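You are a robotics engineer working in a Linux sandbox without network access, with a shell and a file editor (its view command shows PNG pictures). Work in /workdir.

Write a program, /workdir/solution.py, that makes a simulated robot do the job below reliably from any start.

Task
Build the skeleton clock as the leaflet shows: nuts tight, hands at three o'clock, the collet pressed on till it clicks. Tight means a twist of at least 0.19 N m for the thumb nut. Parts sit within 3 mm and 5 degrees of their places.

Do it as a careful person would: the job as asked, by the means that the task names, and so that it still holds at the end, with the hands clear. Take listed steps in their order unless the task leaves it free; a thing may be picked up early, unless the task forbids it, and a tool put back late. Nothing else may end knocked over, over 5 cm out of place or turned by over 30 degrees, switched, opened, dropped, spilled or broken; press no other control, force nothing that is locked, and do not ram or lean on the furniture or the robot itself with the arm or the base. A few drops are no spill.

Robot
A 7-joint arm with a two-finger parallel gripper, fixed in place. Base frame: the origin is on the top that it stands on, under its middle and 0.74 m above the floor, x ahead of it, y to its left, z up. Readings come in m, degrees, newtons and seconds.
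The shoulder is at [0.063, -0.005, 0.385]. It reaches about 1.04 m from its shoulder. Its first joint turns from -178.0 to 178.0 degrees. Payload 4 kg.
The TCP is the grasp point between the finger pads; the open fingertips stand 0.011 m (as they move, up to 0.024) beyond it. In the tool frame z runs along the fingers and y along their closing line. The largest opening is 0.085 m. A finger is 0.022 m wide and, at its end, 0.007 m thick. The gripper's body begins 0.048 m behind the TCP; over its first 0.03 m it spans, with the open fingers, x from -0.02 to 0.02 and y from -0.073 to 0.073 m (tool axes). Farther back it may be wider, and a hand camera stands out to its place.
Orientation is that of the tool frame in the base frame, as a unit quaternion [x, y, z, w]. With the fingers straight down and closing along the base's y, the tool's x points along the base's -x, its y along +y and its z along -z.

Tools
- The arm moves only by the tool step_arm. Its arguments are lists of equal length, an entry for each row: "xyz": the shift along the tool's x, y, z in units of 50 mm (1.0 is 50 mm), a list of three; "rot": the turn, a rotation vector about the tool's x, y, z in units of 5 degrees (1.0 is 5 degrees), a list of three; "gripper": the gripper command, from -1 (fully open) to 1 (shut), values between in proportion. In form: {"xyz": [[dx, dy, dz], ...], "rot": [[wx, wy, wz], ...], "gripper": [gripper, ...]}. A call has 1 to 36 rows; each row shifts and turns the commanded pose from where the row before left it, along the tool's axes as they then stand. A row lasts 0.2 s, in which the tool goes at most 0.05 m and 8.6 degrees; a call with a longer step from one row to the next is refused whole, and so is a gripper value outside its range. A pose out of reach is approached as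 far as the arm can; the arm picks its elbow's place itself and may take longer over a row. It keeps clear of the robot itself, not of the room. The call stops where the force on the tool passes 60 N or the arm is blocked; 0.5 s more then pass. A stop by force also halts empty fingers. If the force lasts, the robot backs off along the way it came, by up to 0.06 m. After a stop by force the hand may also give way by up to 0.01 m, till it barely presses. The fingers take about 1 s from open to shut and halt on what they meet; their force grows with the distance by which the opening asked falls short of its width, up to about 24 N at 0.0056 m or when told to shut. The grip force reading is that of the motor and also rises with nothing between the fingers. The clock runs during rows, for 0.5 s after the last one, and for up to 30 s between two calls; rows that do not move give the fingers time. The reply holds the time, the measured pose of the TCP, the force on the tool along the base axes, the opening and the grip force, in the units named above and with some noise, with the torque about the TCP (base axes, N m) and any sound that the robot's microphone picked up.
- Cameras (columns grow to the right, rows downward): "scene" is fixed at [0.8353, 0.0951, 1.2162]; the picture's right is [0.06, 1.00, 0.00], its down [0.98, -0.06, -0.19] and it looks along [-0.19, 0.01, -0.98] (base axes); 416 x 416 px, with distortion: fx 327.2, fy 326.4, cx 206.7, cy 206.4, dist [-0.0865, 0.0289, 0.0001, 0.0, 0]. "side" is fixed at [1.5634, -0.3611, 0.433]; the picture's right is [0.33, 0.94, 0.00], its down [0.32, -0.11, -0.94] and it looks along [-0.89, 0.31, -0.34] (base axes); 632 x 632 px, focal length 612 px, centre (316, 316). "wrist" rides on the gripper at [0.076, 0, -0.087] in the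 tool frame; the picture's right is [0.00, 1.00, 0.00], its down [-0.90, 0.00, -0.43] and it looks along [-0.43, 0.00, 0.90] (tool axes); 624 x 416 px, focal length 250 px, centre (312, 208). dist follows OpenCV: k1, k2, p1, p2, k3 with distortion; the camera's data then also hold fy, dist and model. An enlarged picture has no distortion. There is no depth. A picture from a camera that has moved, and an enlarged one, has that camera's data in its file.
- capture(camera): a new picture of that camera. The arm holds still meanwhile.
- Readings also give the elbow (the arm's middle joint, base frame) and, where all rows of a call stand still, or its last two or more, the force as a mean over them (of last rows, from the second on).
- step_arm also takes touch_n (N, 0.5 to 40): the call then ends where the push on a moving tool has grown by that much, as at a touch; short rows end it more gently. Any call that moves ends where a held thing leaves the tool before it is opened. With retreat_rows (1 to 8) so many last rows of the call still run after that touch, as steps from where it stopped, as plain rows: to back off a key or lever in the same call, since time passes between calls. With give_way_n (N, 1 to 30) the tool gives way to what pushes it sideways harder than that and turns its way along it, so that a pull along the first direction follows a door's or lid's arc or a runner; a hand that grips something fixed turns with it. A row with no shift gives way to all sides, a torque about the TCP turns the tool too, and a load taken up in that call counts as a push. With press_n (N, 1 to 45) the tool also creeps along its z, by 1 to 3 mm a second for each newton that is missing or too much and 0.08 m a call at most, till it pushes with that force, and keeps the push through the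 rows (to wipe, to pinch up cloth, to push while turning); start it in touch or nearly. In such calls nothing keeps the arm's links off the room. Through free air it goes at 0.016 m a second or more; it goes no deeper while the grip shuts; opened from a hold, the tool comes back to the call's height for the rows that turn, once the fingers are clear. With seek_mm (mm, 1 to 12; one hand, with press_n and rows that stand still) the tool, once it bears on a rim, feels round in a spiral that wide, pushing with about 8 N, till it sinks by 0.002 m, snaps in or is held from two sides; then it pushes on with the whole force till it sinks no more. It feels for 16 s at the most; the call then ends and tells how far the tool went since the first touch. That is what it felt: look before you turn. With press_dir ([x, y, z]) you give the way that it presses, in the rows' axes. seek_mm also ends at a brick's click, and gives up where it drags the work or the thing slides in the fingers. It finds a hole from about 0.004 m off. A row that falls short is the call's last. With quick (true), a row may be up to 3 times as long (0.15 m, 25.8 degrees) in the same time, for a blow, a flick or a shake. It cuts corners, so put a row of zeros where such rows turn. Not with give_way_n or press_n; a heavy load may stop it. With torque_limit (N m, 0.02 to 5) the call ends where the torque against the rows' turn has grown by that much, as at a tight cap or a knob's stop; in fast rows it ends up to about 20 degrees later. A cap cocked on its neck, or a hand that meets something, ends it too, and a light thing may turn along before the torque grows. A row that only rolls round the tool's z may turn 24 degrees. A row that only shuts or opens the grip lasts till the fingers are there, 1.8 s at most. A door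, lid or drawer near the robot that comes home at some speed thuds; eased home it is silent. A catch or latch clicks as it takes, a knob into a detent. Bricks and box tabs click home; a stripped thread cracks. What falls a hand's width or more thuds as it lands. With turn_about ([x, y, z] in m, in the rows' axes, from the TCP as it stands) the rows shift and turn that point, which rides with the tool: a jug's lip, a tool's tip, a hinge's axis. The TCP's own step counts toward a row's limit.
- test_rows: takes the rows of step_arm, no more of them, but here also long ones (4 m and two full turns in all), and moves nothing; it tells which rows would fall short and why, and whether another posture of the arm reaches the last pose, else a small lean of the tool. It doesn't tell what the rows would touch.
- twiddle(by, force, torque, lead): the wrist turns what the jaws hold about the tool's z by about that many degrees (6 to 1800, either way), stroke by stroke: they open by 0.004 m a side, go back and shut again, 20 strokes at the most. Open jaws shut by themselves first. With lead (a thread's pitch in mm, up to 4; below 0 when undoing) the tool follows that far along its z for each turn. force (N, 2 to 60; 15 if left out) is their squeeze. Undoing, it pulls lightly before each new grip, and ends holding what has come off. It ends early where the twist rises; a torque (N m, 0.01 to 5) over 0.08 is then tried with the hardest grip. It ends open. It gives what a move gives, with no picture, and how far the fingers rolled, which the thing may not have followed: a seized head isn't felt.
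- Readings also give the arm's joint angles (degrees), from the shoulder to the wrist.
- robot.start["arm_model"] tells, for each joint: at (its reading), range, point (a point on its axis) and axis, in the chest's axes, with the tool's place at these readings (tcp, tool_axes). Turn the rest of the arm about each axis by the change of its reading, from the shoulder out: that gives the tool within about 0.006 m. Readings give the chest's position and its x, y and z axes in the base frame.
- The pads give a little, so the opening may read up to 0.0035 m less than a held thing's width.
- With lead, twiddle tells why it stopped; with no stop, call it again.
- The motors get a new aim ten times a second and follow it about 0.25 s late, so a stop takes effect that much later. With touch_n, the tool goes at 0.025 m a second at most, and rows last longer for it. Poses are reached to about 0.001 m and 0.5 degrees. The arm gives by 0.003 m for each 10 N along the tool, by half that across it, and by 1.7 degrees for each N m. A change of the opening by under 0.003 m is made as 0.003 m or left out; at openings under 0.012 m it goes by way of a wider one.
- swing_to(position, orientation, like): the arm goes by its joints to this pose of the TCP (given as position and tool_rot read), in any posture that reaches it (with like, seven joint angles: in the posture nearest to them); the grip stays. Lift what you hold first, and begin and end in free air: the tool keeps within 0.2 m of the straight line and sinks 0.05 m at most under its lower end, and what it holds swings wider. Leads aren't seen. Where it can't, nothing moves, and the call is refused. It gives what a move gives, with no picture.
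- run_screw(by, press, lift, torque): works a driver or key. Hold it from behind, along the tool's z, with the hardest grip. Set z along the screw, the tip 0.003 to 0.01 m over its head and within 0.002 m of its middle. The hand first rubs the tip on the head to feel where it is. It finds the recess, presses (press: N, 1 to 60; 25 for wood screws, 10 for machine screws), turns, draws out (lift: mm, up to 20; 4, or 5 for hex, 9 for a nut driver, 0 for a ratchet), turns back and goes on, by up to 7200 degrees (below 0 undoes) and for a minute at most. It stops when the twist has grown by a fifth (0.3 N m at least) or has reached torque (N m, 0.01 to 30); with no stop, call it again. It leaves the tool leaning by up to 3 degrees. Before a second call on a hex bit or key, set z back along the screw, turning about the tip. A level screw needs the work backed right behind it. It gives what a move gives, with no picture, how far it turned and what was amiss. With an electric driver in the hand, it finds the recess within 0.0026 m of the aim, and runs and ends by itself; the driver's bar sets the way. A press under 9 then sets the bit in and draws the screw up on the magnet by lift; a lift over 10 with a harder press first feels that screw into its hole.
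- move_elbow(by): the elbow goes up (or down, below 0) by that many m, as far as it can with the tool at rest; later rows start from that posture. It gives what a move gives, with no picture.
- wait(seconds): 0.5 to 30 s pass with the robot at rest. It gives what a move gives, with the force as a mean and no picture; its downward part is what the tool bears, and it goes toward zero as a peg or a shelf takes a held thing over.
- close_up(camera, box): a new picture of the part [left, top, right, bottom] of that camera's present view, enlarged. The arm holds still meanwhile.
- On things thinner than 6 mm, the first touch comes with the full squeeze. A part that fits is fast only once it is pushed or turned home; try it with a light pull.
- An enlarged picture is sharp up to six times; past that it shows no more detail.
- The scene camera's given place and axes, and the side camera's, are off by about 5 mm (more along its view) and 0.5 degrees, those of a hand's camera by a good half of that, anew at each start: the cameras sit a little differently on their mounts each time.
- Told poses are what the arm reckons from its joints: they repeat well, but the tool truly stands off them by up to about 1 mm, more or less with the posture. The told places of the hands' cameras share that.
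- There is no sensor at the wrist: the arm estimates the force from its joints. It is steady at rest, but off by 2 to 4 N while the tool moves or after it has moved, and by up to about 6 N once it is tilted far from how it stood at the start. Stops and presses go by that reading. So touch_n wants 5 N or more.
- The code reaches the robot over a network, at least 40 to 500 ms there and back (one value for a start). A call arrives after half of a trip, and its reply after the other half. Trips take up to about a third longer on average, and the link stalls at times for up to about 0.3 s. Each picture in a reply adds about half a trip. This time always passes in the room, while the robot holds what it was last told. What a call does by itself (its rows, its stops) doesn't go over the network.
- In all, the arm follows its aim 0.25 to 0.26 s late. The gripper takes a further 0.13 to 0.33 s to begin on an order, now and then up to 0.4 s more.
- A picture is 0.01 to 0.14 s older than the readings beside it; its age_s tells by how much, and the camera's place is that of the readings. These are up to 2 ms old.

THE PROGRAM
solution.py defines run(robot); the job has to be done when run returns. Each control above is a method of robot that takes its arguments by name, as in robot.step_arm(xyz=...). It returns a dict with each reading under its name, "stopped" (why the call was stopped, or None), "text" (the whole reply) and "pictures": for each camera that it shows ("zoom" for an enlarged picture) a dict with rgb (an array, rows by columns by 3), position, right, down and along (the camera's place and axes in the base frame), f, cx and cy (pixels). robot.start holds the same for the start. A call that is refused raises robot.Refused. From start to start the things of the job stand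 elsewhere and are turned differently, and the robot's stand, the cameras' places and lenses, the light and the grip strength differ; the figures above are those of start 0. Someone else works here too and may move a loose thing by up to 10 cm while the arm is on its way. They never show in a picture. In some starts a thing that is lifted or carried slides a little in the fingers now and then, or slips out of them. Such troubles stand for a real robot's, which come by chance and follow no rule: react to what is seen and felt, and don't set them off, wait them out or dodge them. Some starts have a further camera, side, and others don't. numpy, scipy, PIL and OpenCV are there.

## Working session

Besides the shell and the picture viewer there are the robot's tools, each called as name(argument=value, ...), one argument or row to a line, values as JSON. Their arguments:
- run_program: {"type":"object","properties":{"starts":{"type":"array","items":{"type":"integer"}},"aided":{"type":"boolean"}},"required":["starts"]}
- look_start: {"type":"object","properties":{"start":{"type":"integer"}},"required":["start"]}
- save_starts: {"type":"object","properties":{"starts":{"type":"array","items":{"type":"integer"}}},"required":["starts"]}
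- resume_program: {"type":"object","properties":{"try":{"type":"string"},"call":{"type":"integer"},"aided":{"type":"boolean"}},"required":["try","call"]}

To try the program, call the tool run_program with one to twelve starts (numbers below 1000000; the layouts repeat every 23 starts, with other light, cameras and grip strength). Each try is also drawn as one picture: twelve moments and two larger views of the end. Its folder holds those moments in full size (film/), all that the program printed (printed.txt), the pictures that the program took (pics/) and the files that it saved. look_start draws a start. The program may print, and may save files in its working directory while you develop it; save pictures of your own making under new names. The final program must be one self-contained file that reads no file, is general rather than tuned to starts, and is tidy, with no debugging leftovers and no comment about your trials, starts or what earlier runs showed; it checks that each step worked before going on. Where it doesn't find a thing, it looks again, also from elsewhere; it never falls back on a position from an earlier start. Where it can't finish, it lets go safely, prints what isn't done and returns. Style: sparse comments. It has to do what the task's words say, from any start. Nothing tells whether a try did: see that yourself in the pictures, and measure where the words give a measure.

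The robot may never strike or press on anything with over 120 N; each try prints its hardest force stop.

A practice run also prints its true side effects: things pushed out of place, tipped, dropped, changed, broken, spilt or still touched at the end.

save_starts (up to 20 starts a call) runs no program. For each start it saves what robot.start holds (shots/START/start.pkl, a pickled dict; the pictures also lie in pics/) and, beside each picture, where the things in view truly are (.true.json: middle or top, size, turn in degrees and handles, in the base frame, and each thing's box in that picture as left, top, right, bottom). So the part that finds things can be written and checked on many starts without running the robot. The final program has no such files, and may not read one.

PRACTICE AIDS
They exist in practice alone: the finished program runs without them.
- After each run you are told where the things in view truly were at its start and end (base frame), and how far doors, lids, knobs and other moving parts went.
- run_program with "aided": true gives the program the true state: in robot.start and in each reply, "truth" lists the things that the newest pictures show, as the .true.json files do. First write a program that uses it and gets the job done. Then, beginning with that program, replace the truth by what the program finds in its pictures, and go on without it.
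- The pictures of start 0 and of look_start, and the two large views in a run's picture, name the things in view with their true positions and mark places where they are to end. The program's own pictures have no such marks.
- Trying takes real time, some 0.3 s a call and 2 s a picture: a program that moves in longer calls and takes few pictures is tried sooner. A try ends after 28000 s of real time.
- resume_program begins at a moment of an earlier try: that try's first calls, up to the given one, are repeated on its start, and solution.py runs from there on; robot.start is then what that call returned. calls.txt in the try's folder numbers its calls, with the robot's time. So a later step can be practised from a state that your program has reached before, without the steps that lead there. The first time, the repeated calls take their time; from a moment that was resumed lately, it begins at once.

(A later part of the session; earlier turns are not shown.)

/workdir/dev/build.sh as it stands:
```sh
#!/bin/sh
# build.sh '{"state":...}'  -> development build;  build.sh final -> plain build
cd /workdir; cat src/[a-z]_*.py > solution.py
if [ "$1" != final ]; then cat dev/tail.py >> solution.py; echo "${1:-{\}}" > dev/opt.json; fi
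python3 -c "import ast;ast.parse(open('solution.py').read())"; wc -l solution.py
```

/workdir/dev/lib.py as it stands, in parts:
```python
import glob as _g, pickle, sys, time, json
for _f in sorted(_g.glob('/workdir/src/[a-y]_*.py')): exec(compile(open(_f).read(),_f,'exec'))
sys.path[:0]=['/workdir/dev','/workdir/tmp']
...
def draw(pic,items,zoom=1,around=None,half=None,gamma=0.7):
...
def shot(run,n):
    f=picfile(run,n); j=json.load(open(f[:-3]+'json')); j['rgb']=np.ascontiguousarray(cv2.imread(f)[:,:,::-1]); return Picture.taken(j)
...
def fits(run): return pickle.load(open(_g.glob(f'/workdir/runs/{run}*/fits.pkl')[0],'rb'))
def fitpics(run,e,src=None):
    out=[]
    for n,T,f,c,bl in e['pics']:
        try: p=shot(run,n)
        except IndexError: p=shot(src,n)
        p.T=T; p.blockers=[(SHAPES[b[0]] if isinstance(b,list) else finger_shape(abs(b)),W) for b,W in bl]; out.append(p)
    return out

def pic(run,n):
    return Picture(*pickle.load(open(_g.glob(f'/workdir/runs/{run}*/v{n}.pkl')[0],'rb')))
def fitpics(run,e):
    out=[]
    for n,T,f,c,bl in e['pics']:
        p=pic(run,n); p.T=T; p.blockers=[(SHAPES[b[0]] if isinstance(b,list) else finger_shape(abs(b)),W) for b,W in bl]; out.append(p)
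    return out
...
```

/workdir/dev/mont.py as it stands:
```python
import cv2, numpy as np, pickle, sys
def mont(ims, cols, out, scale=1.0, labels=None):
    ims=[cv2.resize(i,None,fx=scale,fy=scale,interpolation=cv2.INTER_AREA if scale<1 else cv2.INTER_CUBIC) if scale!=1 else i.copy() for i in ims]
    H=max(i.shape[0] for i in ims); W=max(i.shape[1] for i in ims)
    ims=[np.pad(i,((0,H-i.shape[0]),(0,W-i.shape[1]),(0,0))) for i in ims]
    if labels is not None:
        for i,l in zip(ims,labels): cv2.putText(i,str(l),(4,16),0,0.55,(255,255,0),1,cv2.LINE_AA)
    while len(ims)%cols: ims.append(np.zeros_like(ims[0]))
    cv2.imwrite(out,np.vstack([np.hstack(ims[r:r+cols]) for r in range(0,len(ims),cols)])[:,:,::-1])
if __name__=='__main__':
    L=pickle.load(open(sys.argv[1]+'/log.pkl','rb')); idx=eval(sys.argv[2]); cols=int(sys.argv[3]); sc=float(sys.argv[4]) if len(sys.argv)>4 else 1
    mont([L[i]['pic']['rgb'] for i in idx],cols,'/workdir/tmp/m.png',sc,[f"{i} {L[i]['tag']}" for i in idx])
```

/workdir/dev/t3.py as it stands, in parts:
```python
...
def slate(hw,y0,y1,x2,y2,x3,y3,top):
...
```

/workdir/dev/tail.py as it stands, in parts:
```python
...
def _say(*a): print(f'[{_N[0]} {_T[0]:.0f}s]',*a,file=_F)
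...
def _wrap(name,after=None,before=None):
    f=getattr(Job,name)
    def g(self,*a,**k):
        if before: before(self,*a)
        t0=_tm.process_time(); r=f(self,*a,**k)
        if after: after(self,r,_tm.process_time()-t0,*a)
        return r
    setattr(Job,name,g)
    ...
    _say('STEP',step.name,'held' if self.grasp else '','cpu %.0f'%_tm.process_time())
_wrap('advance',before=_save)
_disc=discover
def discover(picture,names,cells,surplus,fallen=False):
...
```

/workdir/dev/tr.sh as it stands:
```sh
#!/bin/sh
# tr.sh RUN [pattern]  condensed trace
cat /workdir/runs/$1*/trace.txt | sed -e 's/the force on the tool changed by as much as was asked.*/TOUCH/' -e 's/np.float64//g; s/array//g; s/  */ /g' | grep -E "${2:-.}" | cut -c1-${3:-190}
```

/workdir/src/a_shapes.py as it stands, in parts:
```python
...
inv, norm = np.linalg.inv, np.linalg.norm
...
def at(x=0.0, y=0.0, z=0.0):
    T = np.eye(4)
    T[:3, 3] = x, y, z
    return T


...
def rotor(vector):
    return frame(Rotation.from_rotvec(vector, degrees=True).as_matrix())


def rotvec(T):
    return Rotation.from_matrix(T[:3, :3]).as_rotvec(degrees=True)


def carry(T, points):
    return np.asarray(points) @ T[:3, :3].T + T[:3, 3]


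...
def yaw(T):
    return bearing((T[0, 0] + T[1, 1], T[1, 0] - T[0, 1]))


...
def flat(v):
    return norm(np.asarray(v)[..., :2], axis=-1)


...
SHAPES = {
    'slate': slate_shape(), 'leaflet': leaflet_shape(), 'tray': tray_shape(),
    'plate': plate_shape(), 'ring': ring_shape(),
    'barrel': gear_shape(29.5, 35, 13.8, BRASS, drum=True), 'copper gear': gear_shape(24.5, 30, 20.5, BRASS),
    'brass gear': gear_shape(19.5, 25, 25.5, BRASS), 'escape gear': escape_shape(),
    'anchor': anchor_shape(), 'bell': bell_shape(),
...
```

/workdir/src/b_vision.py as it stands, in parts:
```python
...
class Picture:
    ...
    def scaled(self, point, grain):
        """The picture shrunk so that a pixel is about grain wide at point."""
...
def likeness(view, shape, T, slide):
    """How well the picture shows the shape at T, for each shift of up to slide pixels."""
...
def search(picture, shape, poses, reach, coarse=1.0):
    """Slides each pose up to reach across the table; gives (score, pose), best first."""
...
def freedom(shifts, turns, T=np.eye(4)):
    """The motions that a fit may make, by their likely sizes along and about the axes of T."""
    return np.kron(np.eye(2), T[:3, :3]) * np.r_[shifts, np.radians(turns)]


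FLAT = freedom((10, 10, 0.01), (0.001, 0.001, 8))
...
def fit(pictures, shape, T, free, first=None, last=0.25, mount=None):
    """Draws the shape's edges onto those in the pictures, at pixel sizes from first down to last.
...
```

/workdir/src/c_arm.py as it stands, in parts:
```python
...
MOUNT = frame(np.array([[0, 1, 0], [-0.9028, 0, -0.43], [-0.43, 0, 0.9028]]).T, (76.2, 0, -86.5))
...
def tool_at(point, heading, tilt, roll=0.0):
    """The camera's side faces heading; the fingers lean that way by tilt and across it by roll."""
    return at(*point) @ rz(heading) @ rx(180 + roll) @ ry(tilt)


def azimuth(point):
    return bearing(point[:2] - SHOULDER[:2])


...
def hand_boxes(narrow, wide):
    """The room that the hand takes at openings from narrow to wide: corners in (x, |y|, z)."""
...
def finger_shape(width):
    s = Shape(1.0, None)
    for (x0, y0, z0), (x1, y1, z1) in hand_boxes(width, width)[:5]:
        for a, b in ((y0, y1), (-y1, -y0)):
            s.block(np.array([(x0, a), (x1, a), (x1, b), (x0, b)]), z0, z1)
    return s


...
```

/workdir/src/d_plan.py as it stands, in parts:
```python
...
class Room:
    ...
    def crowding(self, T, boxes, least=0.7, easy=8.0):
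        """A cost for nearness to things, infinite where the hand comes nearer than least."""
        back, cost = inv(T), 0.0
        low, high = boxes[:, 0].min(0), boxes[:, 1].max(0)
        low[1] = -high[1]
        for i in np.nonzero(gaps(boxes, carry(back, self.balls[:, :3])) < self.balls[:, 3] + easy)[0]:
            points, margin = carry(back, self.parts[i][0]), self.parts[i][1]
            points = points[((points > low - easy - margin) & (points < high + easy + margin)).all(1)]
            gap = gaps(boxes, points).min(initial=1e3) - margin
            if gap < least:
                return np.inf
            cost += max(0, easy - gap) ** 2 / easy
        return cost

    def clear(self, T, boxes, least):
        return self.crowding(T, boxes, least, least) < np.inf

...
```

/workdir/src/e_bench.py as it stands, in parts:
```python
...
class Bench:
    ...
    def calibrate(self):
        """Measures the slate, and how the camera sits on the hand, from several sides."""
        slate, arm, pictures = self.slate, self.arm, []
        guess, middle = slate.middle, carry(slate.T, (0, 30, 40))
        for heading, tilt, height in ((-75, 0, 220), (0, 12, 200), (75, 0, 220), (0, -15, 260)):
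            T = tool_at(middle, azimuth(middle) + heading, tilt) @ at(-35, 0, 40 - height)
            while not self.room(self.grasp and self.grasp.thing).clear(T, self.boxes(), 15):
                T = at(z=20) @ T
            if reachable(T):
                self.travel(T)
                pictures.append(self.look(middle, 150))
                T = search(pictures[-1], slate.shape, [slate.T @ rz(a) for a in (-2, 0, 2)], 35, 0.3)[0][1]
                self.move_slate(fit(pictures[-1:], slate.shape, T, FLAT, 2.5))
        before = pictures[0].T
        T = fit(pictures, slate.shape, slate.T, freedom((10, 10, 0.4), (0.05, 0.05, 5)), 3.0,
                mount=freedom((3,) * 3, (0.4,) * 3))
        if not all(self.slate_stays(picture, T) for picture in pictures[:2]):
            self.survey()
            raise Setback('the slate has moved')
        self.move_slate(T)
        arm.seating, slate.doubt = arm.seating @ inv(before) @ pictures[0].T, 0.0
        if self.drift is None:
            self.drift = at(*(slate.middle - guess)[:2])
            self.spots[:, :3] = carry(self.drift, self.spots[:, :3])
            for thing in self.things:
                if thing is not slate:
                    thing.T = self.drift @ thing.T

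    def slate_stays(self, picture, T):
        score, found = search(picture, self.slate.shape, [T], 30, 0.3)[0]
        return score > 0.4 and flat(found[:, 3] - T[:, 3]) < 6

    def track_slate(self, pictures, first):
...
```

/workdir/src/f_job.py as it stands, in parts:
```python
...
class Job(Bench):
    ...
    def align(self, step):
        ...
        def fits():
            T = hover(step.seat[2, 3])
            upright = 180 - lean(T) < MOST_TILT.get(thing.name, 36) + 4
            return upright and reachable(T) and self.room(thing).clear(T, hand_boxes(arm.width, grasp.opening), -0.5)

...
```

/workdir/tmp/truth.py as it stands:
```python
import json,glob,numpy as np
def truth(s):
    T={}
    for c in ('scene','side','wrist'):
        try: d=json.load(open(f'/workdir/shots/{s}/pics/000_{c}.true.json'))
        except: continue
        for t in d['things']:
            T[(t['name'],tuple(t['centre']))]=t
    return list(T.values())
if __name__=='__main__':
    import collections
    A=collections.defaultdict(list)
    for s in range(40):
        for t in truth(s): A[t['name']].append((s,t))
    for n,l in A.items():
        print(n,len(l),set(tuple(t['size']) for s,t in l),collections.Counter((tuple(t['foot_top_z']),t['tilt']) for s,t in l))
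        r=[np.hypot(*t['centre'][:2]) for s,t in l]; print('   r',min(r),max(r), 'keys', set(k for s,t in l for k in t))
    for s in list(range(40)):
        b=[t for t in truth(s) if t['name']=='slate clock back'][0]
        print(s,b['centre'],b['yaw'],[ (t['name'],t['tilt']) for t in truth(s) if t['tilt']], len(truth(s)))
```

```bash
cd /workdir; dev/tr.sh 020 . 230 | grep -v -e 'look p' -e 'fit [cr]' | head -90
```

```text
[0 0s] STEP pillar cpu 1
[1 8s] step_arm 36 [243.6 153.8 450. ] F [ 0.3 0. -0.8] w 85.1 [ 50 -10 9 107 1 83 -2] 
[2 9s] step_arm 3 [243.7 154. 449.9] F [ 0.3 0.1 -0.8] w 85.1 [ 50 -10 9 107 1 83 -2] 
[11 9s] overview p11
[11 9s] discover 6s leaflet:1.27 slate:1.11 
[11 9s] discover 1s tray:1.05 tray:1.03 
[11 9s] discover 7s ring:1.24 plate:1.05 
[11 9s] discover 8s minute hand:1.03 barrel:0.97 hour hand:1.01 anchor:0.95 pillar:0.95 nut:1.04 collet:1.11 copper gear:0.90 nut:1.03 nut:1.02 pillar:0.88 brass gear:0.88 nut:0.96 pillar:0.81 pillar:0.68 
[11 9s] discover 14s fallen bell:0.62/156@806,-139 escape gear:0.40@311,419 
[12 49s] step_arm 32 [486.1 72.2 220.4] F [ 0.4 -0.3 -0.4] w 85.1 [ 26 31 25 106 -17 47 -63] 
[14 53s] step_arm 16 [430.6 33.6 189.5] F [ 0.2 -1. 0.1] w 85.1 [ 6 23 2 130 -2 15 3] 
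[16 57s] step_arm 16 [491.8 5.1 220.4] F [-0.6 0. 0.1] w 85.1 [-12 31 -18 104 13 46 68] 
[18 62s] step_arm 17 [520.5 42.3 261.2] F [ 0.1 -0.8 0.3] w 85.1 [ 6 39 1 79 0 77 0] 
[19 62s] seating [-2.2 1.1 1.7] [ -2.8 3.4 -11.2] drift [2.4 6.2]
[20 66s] step_arm 11 [504.2 -99.4 141.5] F [-0.5 -1.5 -0.5] w 60.4 [-12 40 0 104 0 36 22] 
[21 66s] fit upright_near pillar #8 [ 540.1 -188.1 9. ] yaw -0.0 lean 0.0 moved [ 0.1 0. -0. ] 0.0 score 0.96
[21 66s] fit upright_near nut #9 [ 532.9 -206.4 9. ] yaw -0.0 lean 0.0 moved [-0.6 -0.4 0. ] 0.0 score 0.53
[21 66s] fit upright_near collet #10 [ 541.9 -183.5 9. ] yaw -0.0 lean 0.0 moved [-0.3 -0.6 0. ] 0.0 score 0.58
[21 66s] identified 0s pillar [ 540.1 -188.1 9. ] lean 0 0.96 1
[21 66s] grasp 0.1s cost 0.4 [-21.4 515.6 55.7 15. 0. -0. ] -> [ -4.9 442.4 62.7 0. 0.1 0.1] hold at [ 0. 0. -14.] 
[22 69s] step_arm 8 [ 539.2 -187.6 106.9] F [-0.3 -1.5 1.1] w 36.5 [-20 49 3 92 -4 39 18] 
[23 69s] fit triangulate pillar #11 [ 539.8 -188.8 7.9] yaw 0.0 lean 0.2 moved [ 0.3 -0.5 -1.4] 0.2 score 0.97 0.78
[23 69s] fit triangulate pillar #12 [ 539.8 -188.8 7.7] yaw -0.0 lean 0.0 moved [-0.1 0. -0.2] 0.0 score 0.97 0.76
[23 69s] grasp 0.2s cost 0.3 [-21.5 515.6 54.4 15. 0. -0. ] -> [ -4.9 442.4 62.7 -0.1 0.1 0.1] hold at [ 0. 0. -14.] 
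[24 71s] step_arm 4 [ 539. -188.6 86.4] F [ 0.9 -1.3 0.5] w 23.2 [-20 51 3 92 -4 36 19] 
[25 73s] step_arm 8 {'touch_n': 9} [ 538.7 -188.1 54.3] F [ 0.6 -0.7 0.6] w 23.2 [-20 55 3 92 -4 33 19] 
[26 75s] step_arm 1 [ 538.7 -188. 54.4] F [ 0.6 -0.3 0.9] w 14.8 [-20 55 3 92 -4 33 19] 
[27 76s] step_arm 3 [ 538.3 -188.6 76.4] F [-0.5 -0.2 -1.1] w 14.8 [-20 52 3 93 -4 35 19] 
[28 79s] step_arm 12 [501.3 -36.8 176.8] F [ 0.9 -0.8 -0.9] w 14.8 [ -2 35 4 105 -3 40 3] 
[30 85s] step_arm 23 [ 197.6 -195.3 450.8] F [ 0.3 -1. -0.6] w 14.8 [-26 -12 23 108 5 83 -7] 
[39 85s] overview p39
[39 85s] SETBACK the slate has moved
[39 85s] STEP pillar held cpu 41
[40 94s] step_arm 25 [487.3 78.7 219.8] F [ 0. -1. -0.7] w 14.8 [ 10 30 0 104 0 46 -80] 
[42 98s] step_arm 16 [431.9 38.9 189.6] F [ 0.2 -0.7 0.1] w 14.8 [ -6 24 -14 129 21 17 -21] 
[44 103s] step_arm 16 [494. 12.3 220.6] F [ 0.4 -0.3 -0.8] w 14.8 [-27 38 -43 103 32 52 51] 
[46 105s] move_elbow 0 {'by': 0.2} [494.2 12.4 220.5] F [ 0.7 -0.8 -0.6] w 14.8 [-10 31 -16 104 11 46 70] {'out of reach, approached as far as the arm can': 'row 1'}
[47 109s] step_arm 17 [521.8 48.8 261.5] F [ 1.3 -0.3 -0.1] w 14.8 [ 8 40 3 78 -2 77 2] 
[48 109s] seating [-2.9 0.9 1.8] [ -3.2 5.3 -13.1] drift [2.4 6.2]
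[49 112s] step_arm 10 [499.8 -37. 176.1] F [ 0.6 -0.3 -0.7] w 14.8 [ -2 35 5 106 -5 39 4] 
[51 118s] step_arm 25 [197.3 197.1 450.3] F [ 1. -0.4 -1.4] w 14.8 [ 29 -10 -20 107 -4 83 6] 
[60 118s] overview p60
[60 118s] SETBACK the slate has moved
[60 118s] STEP pillar held cpu 42
[61 128s] step_arm 32 [487.2 78.8 220.7] F [ 0. -0.9 -1.2] w 14.8 [ 11 30 1 105 -1 45 -79] 
[63 133s] step_arm 16 [432.7 39. 189.8] F [ 0.9 -1. 0.1] w 14.8 [ -4 24 -13 129 20 17 -20] 
[65 137s] step_arm 16 [493.9 11.8 220.5] F [ 0.9 0.3 -0.6] w 14.8 [-26 37 -41 104 30 51 52] 
[67 139s] move_elbow 0 {'by': 0.2} [494.3 12. 220.3] F [ 1.7 -0.5 -0.9] w 14.8 [ -3 30 -6 104 4 46 76] {'out of reach, approached as far as the arm can': 'row 1'}
[68 143s] step_arm 17 [522.5 48.2 262. ] F [ 0.4 -0.8 -0.4] w 14.8 [14 40 13 79 -7 77 6] 
[69 143s] seating [-2.6 1.4 1.9] [ -2.3 5. -12.8] drift [2.4 6.2]
[70 146s] step_arm 10 [500.1 -37.6 176.4] F [-0.5 -1. -0.1] w 14.8 [ 4 35 14 106 -13 40 12] 
[72 151s] step_arm 17 [298.6 -20.8 450. ] F [ 0.4 -0.9 -0.5] w 14.8 [ 10 -10 12 108 2 83 -3] 
[81 151s] overview p81
[81 151s] discover 1s leaflet:1.18 
[81 151s] SETBACK the slate has moved
[81 151s] STEP pillar held cpu 46
[82 161s] step_arm 21 [487.1 77.7 220.6] F [ 0.4 -0.3 -0.2] w 14.8 [ 18 30 11 105 -8 46 -72] 
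[84 165s] step_arm 16 [431.9 39.5 190. ] F [ 0.6 -0.8 -0.9] w 14.8 [ 0 24 -7 129 10 16 -10] 
[86 169s] step_arm 16 [493.7 11.8 219.9] F [0.4 0.2 0.3] w 14.8 [-20 34 -32 104 23 49 58] 
[88 172s] move_elbow 0 {'by': 0.2} [493.7 12. 220.3] F [0.4 0. 0.2] w 14.8 [ -2 30 -5 104 3 46 77] {'out of reach, approached as far as the arm can': 'row 1'}
[89 176s] step_arm 17 [522.8 48.3 262. ] F [ 0.1 -0.6 0.4] w 14.8 [14 40 15 79 -8 77 8] 
[90 176s] seating [-2.7 1.4 2. ] [ -2.4 5.2 -13.6] drift [2.4 6.2]
[91 179s] step_arm 10 [499.3 -38.3 176.2] F [-0.6 -1.1 0. ] w 14.8 [ 6 36 16 106 -15 40 14] 
[93 184s] step_arm 23 [ 196.5 -195.2 449.4] F [ 0.8 -0.9 -0.5] w 14.8 [-10 -14 34 108 8 84 -13] 
[102 184s] overview p102
[102 184s] discover 1s leaflet:1.28 
[102 184s] SETBACK the slate has moved
[103 191s] move_elbow 0 {'by': 0.2} [ 196.5 -195.3 449.4] F [ 0.7 -1.1 -0.2] w 14.8 [-44 -10 9 108 2 83 -3] {'out of reach, approached as far as the arm can': 'row 1'}
[104 197s] step_arm 25 [ 559.5 -144.5 92.3] F [ 0.8 -0.3 -0.5] w 14.8 [-19 51 -4 91 4 38 -3] 
[105 197s] fit gauge pillar #28 [ 560.6 -145.4 45.5] yaw -9.9 lean 0.8 moved [-0.5 -0.4 -0.3] 1.0 score 0.60
[105 197s] fit gauge pillar #29 [ 559.5 -145.2 47.4] yaw -9.9 lean 0.4 moved [-1.6 -0.2 -0.4] 0.5 score 0.87
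[105 197s] fit gauge pillar #30 [ 559.6 -145.3 47.7] yaw -9.9 lean 0.6 moved [-1.5 -0.2 -2.1] 0.7 score 0.87
[105 197s] fit gauge pillar #31 [ 560. -145.3 47.7] yaw -9.9 lean 0.2 moved [-3.5 0.4 -0.1] 4.2 score 0.87
[105 197s] gauged pillar [-0.8 0.6 -2. ] [ 0.1 -0.2 0. ] 0.87 SLID 
[105 197s] Traceback (most recent call last):
 File "solution.py", line 1859, in run
 else: Job.ATTEMPTS=_OPT.get('attempts',14); STEPS[:]=STEPS[:_OPT.get('until')]; _run(robot)
 ~~~~^^^^^^^
 File "solution.py", line 1767, in run
 job.stand_back()
 ~~~~~~~~~~~~~~^^
 File "solution.py", line 1759, in stand_back
 self.set_down()
 ~~~~~~~~~~~~~^^
 File "solution.py", line 1608, in set_down
 if self.room(thing).clear(tool, grasp.boxes, 0) and reachable(tool):
 ~~~~~~~~~~~~~~~~~~~~~~^^^^^^^^^^^^^^^^^^^^^^
 File "solution.py", line 1024, in clear
 return self.crowding(T, boxes, least, least) < np.inf
 ~~~~~~~~~~~~~^^^^^^^^^^^^^^^^^^^^^^^^
```

```bash
cd /workdir; dev/tr.sh 011 'seating|fit (calibrate|triang)' 170 | head -22;  dev/tr.sh 020 'fit calibrate' 170 | head -10; cat > dev/t9.py <<'EOF'
exec(open('/workdir/dev/lib.py').read())
L=fits('020'); S=[e for e in L if e['name']=='slate'][4]['T']; p=pic('020',29); sh=SHAPES['slate']
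for c in (0.3,0.5,0.7): r=search(p,sh,[S],30,c)[0]; print(c,r[0],r[1][:3,3]-S[:3,3])
e=L[12]; ps=fitpics('020',e)
mont([draw(p,[(sh,S)],0.8)]+[draw(q,[(SHAPES['pillar'],e['T'])],333,carry(e['T'],(0,0,24)),32) for q in ps],3,'/workdir/tmp/m.png',1,None)
EOF
python3 dev/t9.py
```

```text
[14 43s] fit calibrate slate #0 [520.1 63.9 0. ] yaw 135.4 lean 0.0 moved [0.4 0.4 0. ] 0.3 score 0.93
[16 47s] fit calibrate slate #1 [524.1 65.7 0. ] yaw 135.4 lean 0.0 moved [-0.2 1.4 0. ] 0.0 score 0.92
[18 52s] fit calibrate slate #2 [524.2 70.2 0. ] yaw 135.3 lean 0.0 moved [-0.2 2.5 0. ] 0.1 score 0.94
[20 56s] fit calibrate slate #3 [524.9 65.1 0. ] yaw 135.4 lean 0.0 moved [0.1 1.5 0. ] 0.1 score 1.04
[20 56s] fit calibrate slate #4 [520.9 67.8 0.1] yaw 136.1 lean 0.1 moved [-4. 2.6 0.1] 0.7 score 0.94 0.93 0.95 1.04
[20 56s] seating [-1.6 0.8 1.9] [-3.1 1.2 -7.6]
[24 63s] fit triangulate pillar #11 [669.8 -89.7 9.2] yaw -0.0 lean 0.1 moved [ 0.3 -0.2 -1. ] 0.1 score 0.92 0.86
[24 63s] fit triangulate pillar #12 [669.7 -89.7 8.9] yaw -0.0 lean 0.0 moved [-0. -0. -0.3] 0.0 score 0.91 0.85
[47 98s] fit triangulate pillar #21 [706.1 -97.8 8.1] yaw 0.0 lean 0.3 moved [ 0. -0.3 0.2] 0.3 score 0.89 0.93
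[47 98s] fit triangulate pillar #22 [706. -97.7 8.3] yaw 0.0 lean 0.0 moved [-0.1 0.1 0.2] 0.0 score 0.90 0.92
[69 132s] fit triangulate pillar #31 [ 539.5 -189.1 9.3] yaw 0.0 lean 0.3 moved [-0. -0.3 -0.3] 0.3 score 0.91 0.92
[69 132s] fit triangulate pillar #32 [ 539.4 -189.1 9.2] yaw 0.0 lean 0.0 moved [-0.1 0. -0.1] 0.0 score 0.92 0.91
[93 168s] fit triangulate pillar #40 [ 491.4 -205.5 9. ] yaw -0.0 lean 0.1 moved [-0.2 -0.2 -0.5] 0.1 score 0.88 0.77
[93 168s] fit triangulate pillar #41 [ 491.4 -205.5 8.9] yaw -0.0 lean 0.0 moved [ 0. 0. -0.1] 0.0 score 0.88 0.76
[118 207s] fit triangulate barrel #49 [266.9 100.7 8.1] yaw 59.5 lean 0.4 moved [ 0.1 0.1 -0. ] 0.5 score 0.99 0.89
[118 207s] fit triangulate barrel #50 [266.9 100.6 8.1] yaw 59.5 lean 0.0 moved [ 0.1 -0.1 0. ] 0.0 score 0.97 0.89
[139 240s] fit triangulate copper gear #58 [338.8 163.1 8.4] yaw 59.8 lean 0.3 moved [0.2 0.2 0.4] 0.5 score 0.98 0.95
[139 240s] fit triangulate copper gear #59 [338.8 163. 8.4] yaw 59.8 lean 0.0 moved [-0. -0.1 -0. ] 0.0 score 0.97 0.96
[161 276s] fit triangulate brass gear #67 [413.1 214.4 7.7] yaw 59.7 lean 0.6 moved [ 0.5 -0.1 -0.4] 0.9 score 0.83 0.78
[161 276s] fit triangulate brass gear #68 [412.8 214.4 7.6] yaw 59.6 lean 0.0 moved [-0.3 -0. -0.1] 0.1 score 0.82 0.78
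[13 49s] fit calibrate slate #0 [520.1 63.7 0. ] yaw 135.4 lean 0.0 moved [ 0.1 -0.1 0. ] 0.2 score 1.00
[15 53s] fit calibrate slate #1 [524.3 65.7 0. ] yaw 135.4 lean 0.0 moved [2.1 1.8 0. ] 0.1 score 1.01
[17 57s] fit calibrate slate #2 [524.3 69.9 0. ] yaw 135.3 lean 0.0 moved [1.8 1.7 0. ] 0.1 score 1.01
[19 62s] fit calibrate slate #3 [524.9 64.7 0. ] yaw 135.4 lean 0.0 moved [ 0.1 1.4 -0. ] 0.1 score 1.10
[19 62s] fit calibrate slate #4 [520.7 67.8 0.2] yaw 136.5 lean 0.1 moved [-4.2 3.1 0.2] 1.2 score 1.02 1.03 1.00 1.09
[41 94s] fit calibrate slate #13 [520.8 67.9 0.2] yaw 136.6 lean 0.1 moved [0.1 0.1 0. ] 0.0 score 1.03
[43 98s] fit calibrate slate #14 [521. 68.1 0.2] yaw 136.5 lean 0.1 moved [0.1 0.2 0. ] 0.1 score 0.88
[45 103s] fit calibrate slate #15 [520.9 67.7 0.2] yaw 136.5 lean 0.1 moved [ 0.2 1.7 -0. ] 0.0 score 0.99
[48 109s] fit calibrate slate #16 [521. 67.6 0.2] yaw 136.5 lean 0.1 moved [-0.2 2.1 0. ] 0.0 score 1.11
[48 109s] fit calibrate slate #17 [520.8 67.9 0.3] yaw 136.8 lean 0.2 moved [-0.2 0.2 0. ] 0.3 score 1.03 0.88 0.99 1.11
0.3 0.6650168895721436 [ -5.62 -10.34   0.  ]
0.5 0.7593702077865601 [-0.23 -3.58  0.  ]
0.7 0.7871012687683105 [-0.59 -9.02  0.  ]
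```

View /workdir/tmp/m.png

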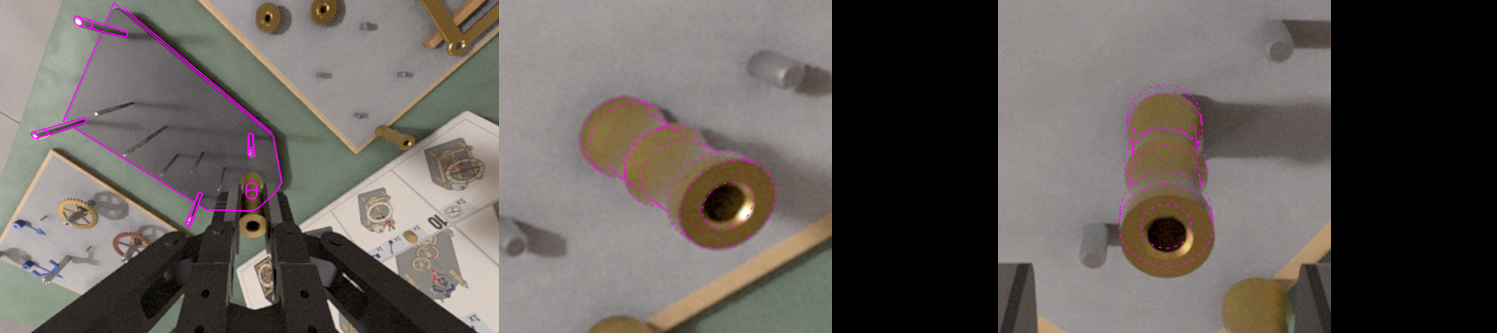

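```bash
cd /workdir; cat > dev/t9.py <<'EOF'
exec(open('/workdir/dev/lib.py').read())
L=fits('020'); S=[e for e in L if e['name']=='slate'][4]['T']; p=pic('020',29); sh=SHAPES['slate']
v=p.scaled(carry(S,sh.middle),2.1); m=likeness(v,sh,S,6); print(v.rgb.shape); print((m*100).astype(int))
e=L[11]; ps=fitpics('020',e); sh=SHAPES['pillar']; T=L[8]['T']
for q in ps:
    v=q.scaled(carry(T,sh.middle),0.7); m=likeness(v,sh,T,5); print(v.rgb.shape, search(q,sh,[T],14,0.7)[0][1][:3,3]-T[:3,3], fit([q],sh,T,FLAT,1.0)[:3,3], q.T[:3,3]); print((m*100).astype(int)[:,3:8].T)
EOF
python3 dev/t9.py
```

```text
(165, 248, 3)
[[38 39 41 45 47 48 49 50 50 46 39 31 23]
 [41 41 42 45 47 48 51 54 55 53 47 38 30]
 [41 44 44 45 46 48 52 56 59 57 52 45 37]
 [36 43 46 46 47 49 53 57 60 59 55 50 44]
 [27 36 43 47 49 52 55 58 60 59 57 54 50]
 [15 26 35 43 49 55 59 61 60 59 58 58 55]
 [ 3 13 24 34 45 55 61 63 62 60 61 62 60]
 [-2  3 11 22 35 48 59 63 62 61 63 65 64]
 [-4 -2  2 10 22 37 50 57 59 61 64 66 66]
 [-4 -3 -2  2 10 23 36 45 52 56 61 64 65]
 [-2 -4 -3 -1  2 10 20 30 39 47 55 60 62]
 [ 0 -2 -3 -2 -1  2  8 15 24 34 45 53 58]
 [ 1  0 -1 -2 -2 -1  0  4 11 20 32 42 50]]
(208, 312, 3) [ 0. -0.  0.] [ 540.11 -188.04    9.  ] [577.85 -85.26 227.12]
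[[53 64 75 83 88 88 82 70 55 41 29]
 [54 65 75 85 91 93 89 76 60 44 32]
 [53 64 74 84 92 95 92 80 63 47 35]
 [50 60 69 79 88 92 88 77 63 48 37]
 [45 53 62 71 79 82 79 71 60 48 38]]
(131, 197, 3) [-1.5  -0.53  0.  ] [ 538.34 -188.89    9.  ] [ 614.14 -194.28  192.44]
[[35 39 44 50 56 60 62 62 59 55 51]
 [42 47 53 61 67 72 75 75 72 67 60]
 [46 52 59 68 76 82 86 87 85 79 70]
 [46 52 62 71 78 85 91 94 93 86 76]
 [43 50 59 68 76 83 90 93 93 87 75]]
```

```bash
cd /workdir; dev/tr.sh 011 'step_arm' 150 | sed -n 2,9p; cat > dev/t9.py <<'EOF'
exec(open('/workdir/dev/lib.py').read())
L=fits('020'); sh=SHAPES['pillar']; T=L[8]['T']; sl=SHAPES['slate']; S=L[4]['T']
def raw(n,seat):
    p=shot('020',n); p.blockers=[(finger_shape(85 if n<20 else 15),p.T@inv(MOUNT))]; p.T=p.T@seat; return p
def test(seat):
    ps=[raw(n,seat) for n in (21,23)]
    for p in ps: p.blockers=[]
    a=[fit([q],sh,search(q,sh,[T],14,0.7)[0][1],FLAT,1.0)[:3,3] for q in ps]; return a[0]-a[1]
for seat in (np.eye(4),at(-1.6,.8,1.9)@rotor([-.31,.12,-.76]),at(-2.2,1.1,1.7)@rotor([-.28,.34,-1.12])): print(test(seat))
for ns in ((13,15,17,19),(41,43,45,48),(62,64,66,69),(13,15,17,19,29),(13,15,17,19,29,50,71,92)):
  for rot in (0.4,0.1):
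    ps=[raw(n,np.eye(4)) for n in ns]; b=ps[0].T
    R=fit(ps,sl,S,freedom((10,10,0.4),(0.05,0.05,5)),3.0,mount=freedom((3,)*3,(rot,)*3)); seat=inv(b)@ps[0].T
    print(ns,rot,seat[:3,3],rotvec(seat),'yaw %.2f z %.2f'%(yaw(R),R[2,3]),test(seat))
EOF
python3 dev/t9.py
```

```text
[2 9s] step_arm 36 [243.7 154.2 450.6] F [-0.2 -1.1 -0.4] w 40.3 [ 51 -10 9 107 2 83 -2] 
[3 10s] step_arm 2 [243.7 154.3 450.5] F [-0.2 -1.1 -0.4] w 40.3 [ 51 -10 9 107 2 83 -2] 
[13 43s] step_arm 32 [486.7 71.6 219.5] F [ 0.5 -0.3 -0.7] w 40.3 [ 26 31 25 106 -18 47 -63] 
[15 47s] step_arm 16 [430.9 33.6 189.5] F [ 0.6 -1.6 0.2] w 40.3 [ 6 23 2 130 -3 16 3] 
[17 52s] step_arm 16 [493.3 6.7 219.9] F [-0.3 -0.7 -1.1] w 40.3 [-12 31 -18 104 13 46 68] 
[19 56s] step_arm 17 [521.3 42.5 261.2] F [ 0.8 -0.8 -0.7] w 40.3 [ 6 40 1 79 0 77 1] 
[21 60s] step_arm 11 [656.6 2.4 142.3] F [ 0.4 -1. 0.1] w 60.4 [ 2 54 4 72 -4 55 -6] 
[23 63s] step_arm 8 [669. -89.3 106.2] F [ 0.5 -0.2 -0.3] w 36.1 [-7 59 3 67 -4 54 2] Traceback (most recent call last):
  File "/workdir/dev/t9.py", line 9, in <module>
    for seat in (np.eye(4),at(-1.6,.8,1.9)@rotor([-.31,.12,-.76]),at(-2.2,1.1,1.7)@rotor([-.28,.34,-1.12])): print(test(seat))
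                                                                                                                   ~~~~^^^^^^
  File "/workdir/dev/t9.py", line 6, in test
    ps=[raw(n,seat) for n in (21,23)]
        ~~~^^^^^^^^
  File "/workdir/dev/t9.py", line 4, in raw
    p=shot('020',n); p.blockers=[(finger_shape(85 if n<20 else 15),p.T@inv(MOUNT))]; p.T=p.T@seat; return p
  File "<string>", line 30, in shot
  File "<string>", line 28, in picfile
IndexError: list index out of range
```

```bash
cd /workdir; ls runs/020_start17/pics | head -70 | tr '\n' ' '; head -30 runs/020_start17/calls.txt | tr '\n' ';'; du -sh runs; df -h /workdir | tail -1
```

```text
000_scene.json 000_scene.png 000_side.json 000_side.png 000_wrist.json 000_wrist.png 004_zoom.json 004_zoom.png 005_zoom.json 005_zoom.png 006_zoom.json 006_zoom.png 007_zoom.json 007_zoom.png 008_zoom.json 008_zoom.png 009_zoom.json 009_zoom.png 010_zoom.json 010_zoom.png 011_zoom.json 011_zoom.png 012_zoom.json 012_zoom.png 015_zoom.json 015_zoom.png 017_zoom.json 017_zoom.png 020_zoom.json 020_zoom.png 022_zoom.json 022_zoom.png 025_zoom.json 025_zoom.png 027_zoom.json 027_zoom.png 035_zoom.json 035_zoom.png 038_zoom.json 038_zoom.png 039_zoom.json 039_zoom.png 040_zoom.json 040_zoom.png 041_zoom.json 041_zoom.png 042_zoom.json 042_zoom.png 043_zoom.json 043_zoom.png 044_zoom.json 044_zoom.png 045_zoom.json 045_zoom.png 046_zoom.json 046_zoom.png 049_zoom.json 049_zoom.png 051_zoom.json 051_zoom.png 054_zoom.json 054_zoom.png 058_zoom.json 058_zoom.png 060_zoom.json 060_zoom.png 063_zoom.json 063_zoom.png 064_zoom.json 064_zoom.png 1 7.8 s step_arm;2 9.1 s step_arm;3 9.3 s close_up;4 9.6 s close_up;5 9.8 s close_up;6 10.1 s close_up;7 10.4 s close_up;8 10.6 s close_up;9 10.9 s close_up;10 11.2 s close_up;11 11.4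 s close_up;12 48.6 s step_arm;13 48.8 s close_up;14 52.8 s step_arm;15 53.0 s close_up;16 57.0 s step_arm;17 57.2 s close_up;18 61.5 s step_arm;19 61.6 s close_up;20 65.5 s step_arm;21 65.7 s close_up;22 69.1 s step_arm;23 69.2 s close_up;24 71.1 s step_arm;25 73.3 s step_arm;26 74.8 s step_arm;27 76.1 s step_arm;28 79.2 s step_arm;29 79.3 s close_up;30 84.7 s step_arm;393M	runs
/dev/vda        252G  2.0G   80G   3% /
```

```bash
cd /workdir; python3 - <<'EOF'
s=open('dev/t9.py').read()
s=s.replace("""    p=shot('020',n); p.blockers""","""    p=pic('020',n); p.T=p.T@inv([x for k,x in SE if k<n][-1]); p.blockers""")
s=s.replace("def raw(","""SE=[(0,np.eye(4))]
for e in L:
    if e['name']=='slate' and len(e['pics'])==4: n=e['pics'][0][0]; SE.append((e['pics'][3][0],SE[-1][1]@inv(pic('020',n).T)@e['pics'][0][1]))
def raw(""")
open('dev/t9.py','w').write(s)
EOF
python3 dev/t9.py
```

```text
[ 0.65  0.11 -0.  ]
[ 1.07  0.83 -0.  ]
[ 1.81  0.85 -0.  ]
(13, 15, 17, 19) 0.4 [-2.19  1.23  1.77] [-0.25  0.34 -1.14] yaw 136.56 z 0.29 [ 1.84  0.89 -0.  ]
(13, 15, 17, 19) 0.1 [-1.66  1.59  2.09] [-0.16 -0.08 -0.22] yaw 135.56 z 0.04 [ 0.09  0.28 -0.  ]
(41, 43, 45, 48) 0.4 [-2.11  0.84  1.74] [-0.32  0.21 -0.8 ] yaw 136.19 z 0.26 [ 1.15  0.69 -0.  ]
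(41, 43, 45, 48) 0.1 [-1.79  1.4   2.01] [-0.19 -0.07 -0.15] yaw 135.50 z 0.12 [-0.05  0.2  -0.  ]
(62, 64, 66, 69) 0.4 [-1.77  1.3   1.77] [-0.25  0.14 -0.7 ] yaw 136.08 z 0.39 [ 1.07  0.52 -0.  ]
(62, 64, 66, 69) 0.1 [-1.59  1.78  1.97] [-0.15 -0.08 -0.14] yaw 135.49 z 0.31 [ 0.05  0.06 -0.  ]
(13, 15, 17, 19, 29) 0.4 [-1.54  0.73  1.67] [-0.34 -0.04 -0.36] yaw 135.71 z 0.35 [ 0.34  0.42 -0.  ]
(13, 15, 17, 19, 29) 0.1 [-1.77  1.28  2.04] [-0.22 -0.06 -0.19] yaw 135.55 z 0.16 [ 0.    0.28 -0.  ]
(13, 15, 17, 19, 29, 50, 71, 92) 0.4 [-1.45  0.28  1.56] [-0.42 -0.06 -0.33] yaw 135.67 z 0.47 [ 0.25  0.46 -0.  ]
(13, 15, 17, 19, 29, 50, 71, 92) 0.1 [-1.49  0.85  1.91] [-0.3 -0.1 -0.2] yaw 135.55 z 0.30 [ 0.02  0.39 -0.  ]
```

```bash
cd /workdir; cat > dev/sub.py <<'EOF'
def sub(f,a,b,n=1):
    f='/workdir/src/'+{'a':'a_shapes','b':'b_vision','c':'c_arm','d':'d_plan','e':'e_bench','f':'f_job','z':'z_run'}[f]+'.py' if len(f)==1 else f
    s=open(f).read(); assert a in s,(f,a); open(f,'w').write(s.replace(a,b,n))
EOF
python3 - <<'EOF'
exec(open('dev/sub.py').read())
sub('d',"cost += max(0, easy - gap) ** 2 / easy","cost += max(0, easy - gap) ** 2 / 8")
sub('f',"hand_boxes(arm.width, grasp.opening), -0.5)","hand_boxes(arm.width, grasp.opening), 0.05)")
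sub('f',"clear(tool, grasp.boxes, 0)","clear(tool, grasp.boxes, 0.05)")
sub('e',"""        for heading, tilt, height in ((-75, 0, 220), (0, 12, 200), (75, 0, 220), (0, -15, 260)):
            T = tool_at(middle, azimuth(middle) + heading, tilt) @ at(-35, 0, 40 - height)
""","""        for heading, tilt, side in ((0, 0, 100), (-65, 0, 0), (0, 14, 0), (65, 0, 0), (0, 0, -100), (0, -12, 0)):
            T = tool_at(middle, azimuth(middle) + heading, tilt) @ at(-35, side, -165)
""")
sub('e',"""        T = fit(pictures, slate.shape, slate.T, freedom((10, 10, 0.4), (0.05, 0.05, 5)), 3.0,
                mount=freedom((3,) * 3, (0.4,) * 3))
        if not all(self.slate_stays(picture, T) for picture in pictures[:2]):""","""        mount = freedom((3,) * 3, (0.2,) * 3) if self.drift is None else None
        T = fit(pictures, slate.shape, slate.T, freedom((10, 10, 0.4), (0.03, 0.03, 5)), 3.0, mount=mount)
        if not all(self.slate_stays(picture, T) for picture in (pictures[0], pictures[-1])):""")
sub('e',"""        score, found = search(picture, self.slate.shape, [T], 30, 0.3)[0]
        return score > 0.4 and flat(found[:, 3] - T[:, 3]) < 6
""","""        here, nearby = (search(picture, self.slate.shape, [T], reach, 0.4)[0][0] for reach in (2, 40))
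        return here > 0.4 and nearby < here + 0.15
""")
sub('dev/tail.py',"_wrap('advance',before=_save)","""_wrap('advance',before=_save)
_wrap('slate_stays',lambda s,r,t,p,T:_say('slate_stays',r,*['%.2f'%search(p,s.slate.shape,[T],k,0.4)[0][0] for k in (2,40)]))""")
EOF
dev/build.sh '{"attempts":4}'
```

```text
1862 solution.py
```

run_program(
  starts=[17],
)

```text
start 17: the program ran to its end; ended at 559 s after 305 calls; force stops 0; side effects: none; picture: runs/021_start17/film.png
truly, at the start (base frame, m): slate clock back middle [0.494, 0.042, 0.054], turned 136.0 degrees; clock pillar middle [0.489, -0.203, 0.033], turned -171.0 degrees; clock pillar middle [0.705, -0.097, 0.033], turned -138.0 degrees; clock pillar middle [0.537, -0.187, 0.033], turned -175.0 degrees; clock pillar middle [0.667, -0.088, 0.033], turned 142.0 degrees; spring barrel middle [0.265, 0.101, 0.033], turned 131.0 degrees; large copper gear middle [0.337, 0.164, 0.033], turned 131.0 degrees; small brass gear middle [0.411, 0.215, 0.033], turned 131.0 degrees; steel escape gear middle [0.32, 0.421, 0.033], turned -11.0 degrees; pallet anchor middle [0.307, 0.31, 0.033], turned 117.0 degrees; pierced clock plate middle [0.68, -0.237, 0.023], turned 135.0 degrees; clock bell middle [0.815, -0.146, 0.023], turned 135.0 degrees; chapter ring middle [0.172, 0.246, 0.015], turned -8.0 degrees; hour hand middle [0.372, 0.334, 0.014], turned 132.0 degrees; minute hand middle [0.271, 0.365, 0.014], turned 131.0 degrees; thumb nut middle [0.621, -0.117, 0.015], turned 121.0 degrees
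truly, at the end (base frame, m): slate clock back middle [0.494, 0.042, 0.054], turned 136.0 degrees; clock pillar middle [0.415, 0.044, 0.04], turned -155.0 degrees; clock pillar middle [0.534, 0.165, 0.04], turned -93.0 degrees; clock pillar middle [0.498, -0.037, 0.04], turned -174.0 degrees; clock pillar middle [0.617, 0.085, 0.04], turned 143.0 degrees; spring barrel middle [0.55, 0.1, 0.04], turned 119.0 degrees; large copper gear middle [0.519, 0.068, 0.04], turned 88.0 degrees; small brass gear middle [0.481, 0.063, 0.04], turned 118.0 degrees; steel escape gear middle [0.481, 0.029, 0.04], turned 2.0 degrees; pallet anchor middle [0.462, 0.009, 0.04], turned 135.0 degrees; pierced clock plate middle [0.68, -0.237, 0.023], turned 135.0 degrees; clock bell middle [0.815, -0.146, 0.023], turned 135.0 degrees; chapter ring middle [0.172, 0.246, 0.015], turned -8.0 degrees; hour hand middle [0.371, 0.334, 0.014], turned 132.0 degrees; minute hand middle [0.271, 0.365, 0.014], turned 131.0 degrees; thumb nut middle [0.621, -0.117, 0.015], turned 121.0 degrees
Not done: anchor, plate, bell, nut, nut, nut, nut, ring, hour hand, minute hand, collet
```

```bash
cd /workdir; dev/tr.sh 021 'STEP|SETBACK|seating|slate_stays|identif|gauged|confirm [a-z ]* (OK|NOT)|SOUND|REFUSED|discover' 170 | grep -v '^.*fit ' | sed -e 's/ cpu.*//' | cut -d']' -f1- | tail -n +6 | awk '{printf "%s | ", $0} NR%3==0{print ""}'
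```

```text
[11 9s] discover 14s fallen bell:0.62/156@806,-139 escape gear:0.40@311,419  | [25 69s] slate_stays True 0.95 0.96 | [25 69s] slate_stays True 1.08 1.08 | 
[25 69s] seating [-2.4 0.7 1.8] [-3.2 0.6 -1. ] drift [2.5 6.4] | [27 72s] identified 0s pillar [ 538.7 -188.1 9. ] lean 0 0.97 1 | [39 91s] slate_stays True 0.88 0.88 | 
[39 91s] gauged pillar [-0. -0.6 -0.1] [-0.5 -0.7 -0. ] 0.87  | [42 94s] gauged pillar [ 0.2 -0. -0.2] [0.1 0.2 0. ] 0.89  | [47 105s] confirm pillar OK [-0.2 -0.3 0.3] yaw -135.0 lean 0.2 | 
[47 105s] STEP pillar | [49 108s] identified 0s pillar [ 491.3 -204.4 9. ] lean 0 0.95 1 | [58 123s] slate_stays True 1.05 1.06 | 
[58 123s] gauged pillar [-0.2 -0.6 0.5] [-0.3 -0.7 -0. ] 0.90  | [61 126s] gauged pillar [ 0.2 0.1 -0.2] [0.2 0.5 0. ] 0.92  | [67 138s] confirm pillar OK [-0.2 -0.2 0.1] yaw -119.8 lean 0.2 | 
[67 138s] STEP pillar | [69 142s] identified 0s pillar [668.8 -88.6 9. ] lean 0 0.96 1 | [79 158s] slate_stays True 1.10 1.13 | 
[79 158s] gauged pillar [ 0. -0.5 0.3] [-0.2 -0.6 -0. ] 0.86  | [82 161s] gauged pillar [ 0.2 -0.1 0. ] [-0.1 0.6 -0. ] 0.86  | [90 176s] confirm pillar OK [-0. -0.4 0.1] yaw -134.9 lean 0.3 | 
[90 176s] STEP pillar | [94 184s] SETBACK that is the collet | [94 184s] STEP pillar | 
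[96 188s] identified 0s pillar [707. -97.2 9. ] lean 0 0.88 1 | [104 202s] slate_stays True 0.84 0.84 | [104 202s] gauged pillar [-0.2 -0.6 -0.4] [-0.4 -0.5 -0. ] 0.91  | 
[107 205s] gauged pillar [ 0.3 0. -0.2] [0.1 0.3 0. ] 0.90  | [117 222s] confirm pillar OK [ 1.8 -0.5 1.7] yaw -89.8 lean 0.5 | [117 222s] STEP barrel | 
[119 226s] identified 1s barrel [267.2 101.2 9. ] lean 0 0.98 1 | [133 250s] slate_stays True 0.91 0.91 | [133 250s] gauged barrel [ 0.4 -0.6 -0.8] [-0.4 0.8 0.6] 0.91  | 
[136 253s] gauged barrel [-0.1 -0.1 0.2] [-0.1 -0.4 0.1] 0.94  | [144 267s] confirm barrel OK [ 0.6 0.2 -0.1] yaw -89.2 lean 0.2 | [144 267s] STEP copper gear | 
[146 271s] identified 1s copper gear [339. 163.6 9. ] lean 0 1.03 1 | [155 286s] slate_stays True 0.96 0.96 | [155 286s] gauged copper gear [ 0.5 -0.5 -0.8] [-0.4 0.6 -0.1] 0.79  | 
[158 289s] gauged copper gear [-0. -0.2 -0.3] [-0.2 -0.6 0.7] 0.70  | [163 301s] confirm copper gear OK [0.4 0.5 0.2] yaw -119.9 lean 0.3 | [163 301s] STEP brass gear | 
[165 304s] identified 1s brass gear [413.3 215.2 9. ] lean 0 0.97 1 | [173 319s] slate_stays True 0.96 0.96 | [173 319s] gauged brass gear [ 0.3 -0.6 -0. ] [-0.5 1. 0.3] 0.66  | 
[176 322s] gauged brass gear [ 0. -0.1 -0.3] [ 0.2 -0.9 -0.1] 0.73  | [181 332s] confirm brass gear OK [ 0.4 0.2 -0.1] yaw -89.5 lean 0.1 | [181 332s] STEP escape gear | 
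[183 336s] identified 0s escape gear [322. 421.1 9. ] lean 0 0.56 1 | [191 352s] slate_stays True 1.05 1.05 | [191 352s] gauged escape gear [-0.4 -0.5 0.3] [-0.2 1.2 -0.1] 0.37  | 
[194 354s] gauged escape gear [-0.1 -0.1 0.2] [-0.2 -0.6 0.1] 0.49  | [202 368s] confirm escape gear OK [ 0.5 0.6 -0.8] yaw -59.6 lean 0.3 | [202 368s] STEP anchor | 
[204 372s] identified 1s anchor [301.4 306.6 9. ] lean 0 1.08 1 | [215 394s] slate_stays True 1.04 1.04 | [215 394s] gauged anchor [ 0.5 -0.6 -0.2] [-0.2 -0.8 -0.2] 0.90  | 
[218 397s] gauged anchor [-0.1 -0.1 -0.6] [ 0. 0.9 -0.1] 0.86  | [224 409s] confirm anchor NOT [-0.2 -0.5 2.2] yaw 0.1 lean 0.1 | [224 409s] STEP anchor | 
[226 412s] identified 1s anchor [458.7 4. 17.7] lean 0 1.08 1 | [238 433s] slate_stays True 0.97 0.99 | [238 433s] gauged anchor [ 0.6 -0.5 0.8] [-0.5 -2. 0.1] 0.93  | 
[241 436s] gauged anchor [-0.5 -0.1 -0.1] [-0.4 1.5 -0.2] 0.87  | [254 472s] confirm anchor NOT [ 0.3 -0.6 2. ] yaw -1.4 lean 0.2 | [254 472s] STEP anchor | 
[256 475s] identified 2s anchor [458.3 4.6 17.5] lean 0 1.10 1 | [267 496s] slate_stays True 0.97 0.99 | [267 496s] gauged anchor [ 0.8 -0.5 0. ] [-0.1 -1.1 -0. ] 0.91  | 
[270 499s] gauged anchor [ 0. -0.1 -0.7] [-0.1 1.2 0. ] 0.88  | [277 511s] confirm anchor NOT [ 0.2 -0.4 2.2] yaw -0.2 lean 0.1 | [277 511s] STEP anchor | 
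[279 514s] identified 1s anchor [457.9 4.1 17.6] lean 0 1.09 1 | [292 536s] slate_stays True 0.94 0.95 | [292 536s] gauged anchor [ 0.9 -0.5 -0. ] [-0.4 -1.7 0.5] 0.94  | 
[295 539s] gauged anchor [-0.1 -0.2 -0.6] [-0.5 1.4 0. ] 0.87  | [304 554s] confirm anchor NOT [-0.2 -0.8 2.4] yaw 0.0 lean 0.1 | 
```

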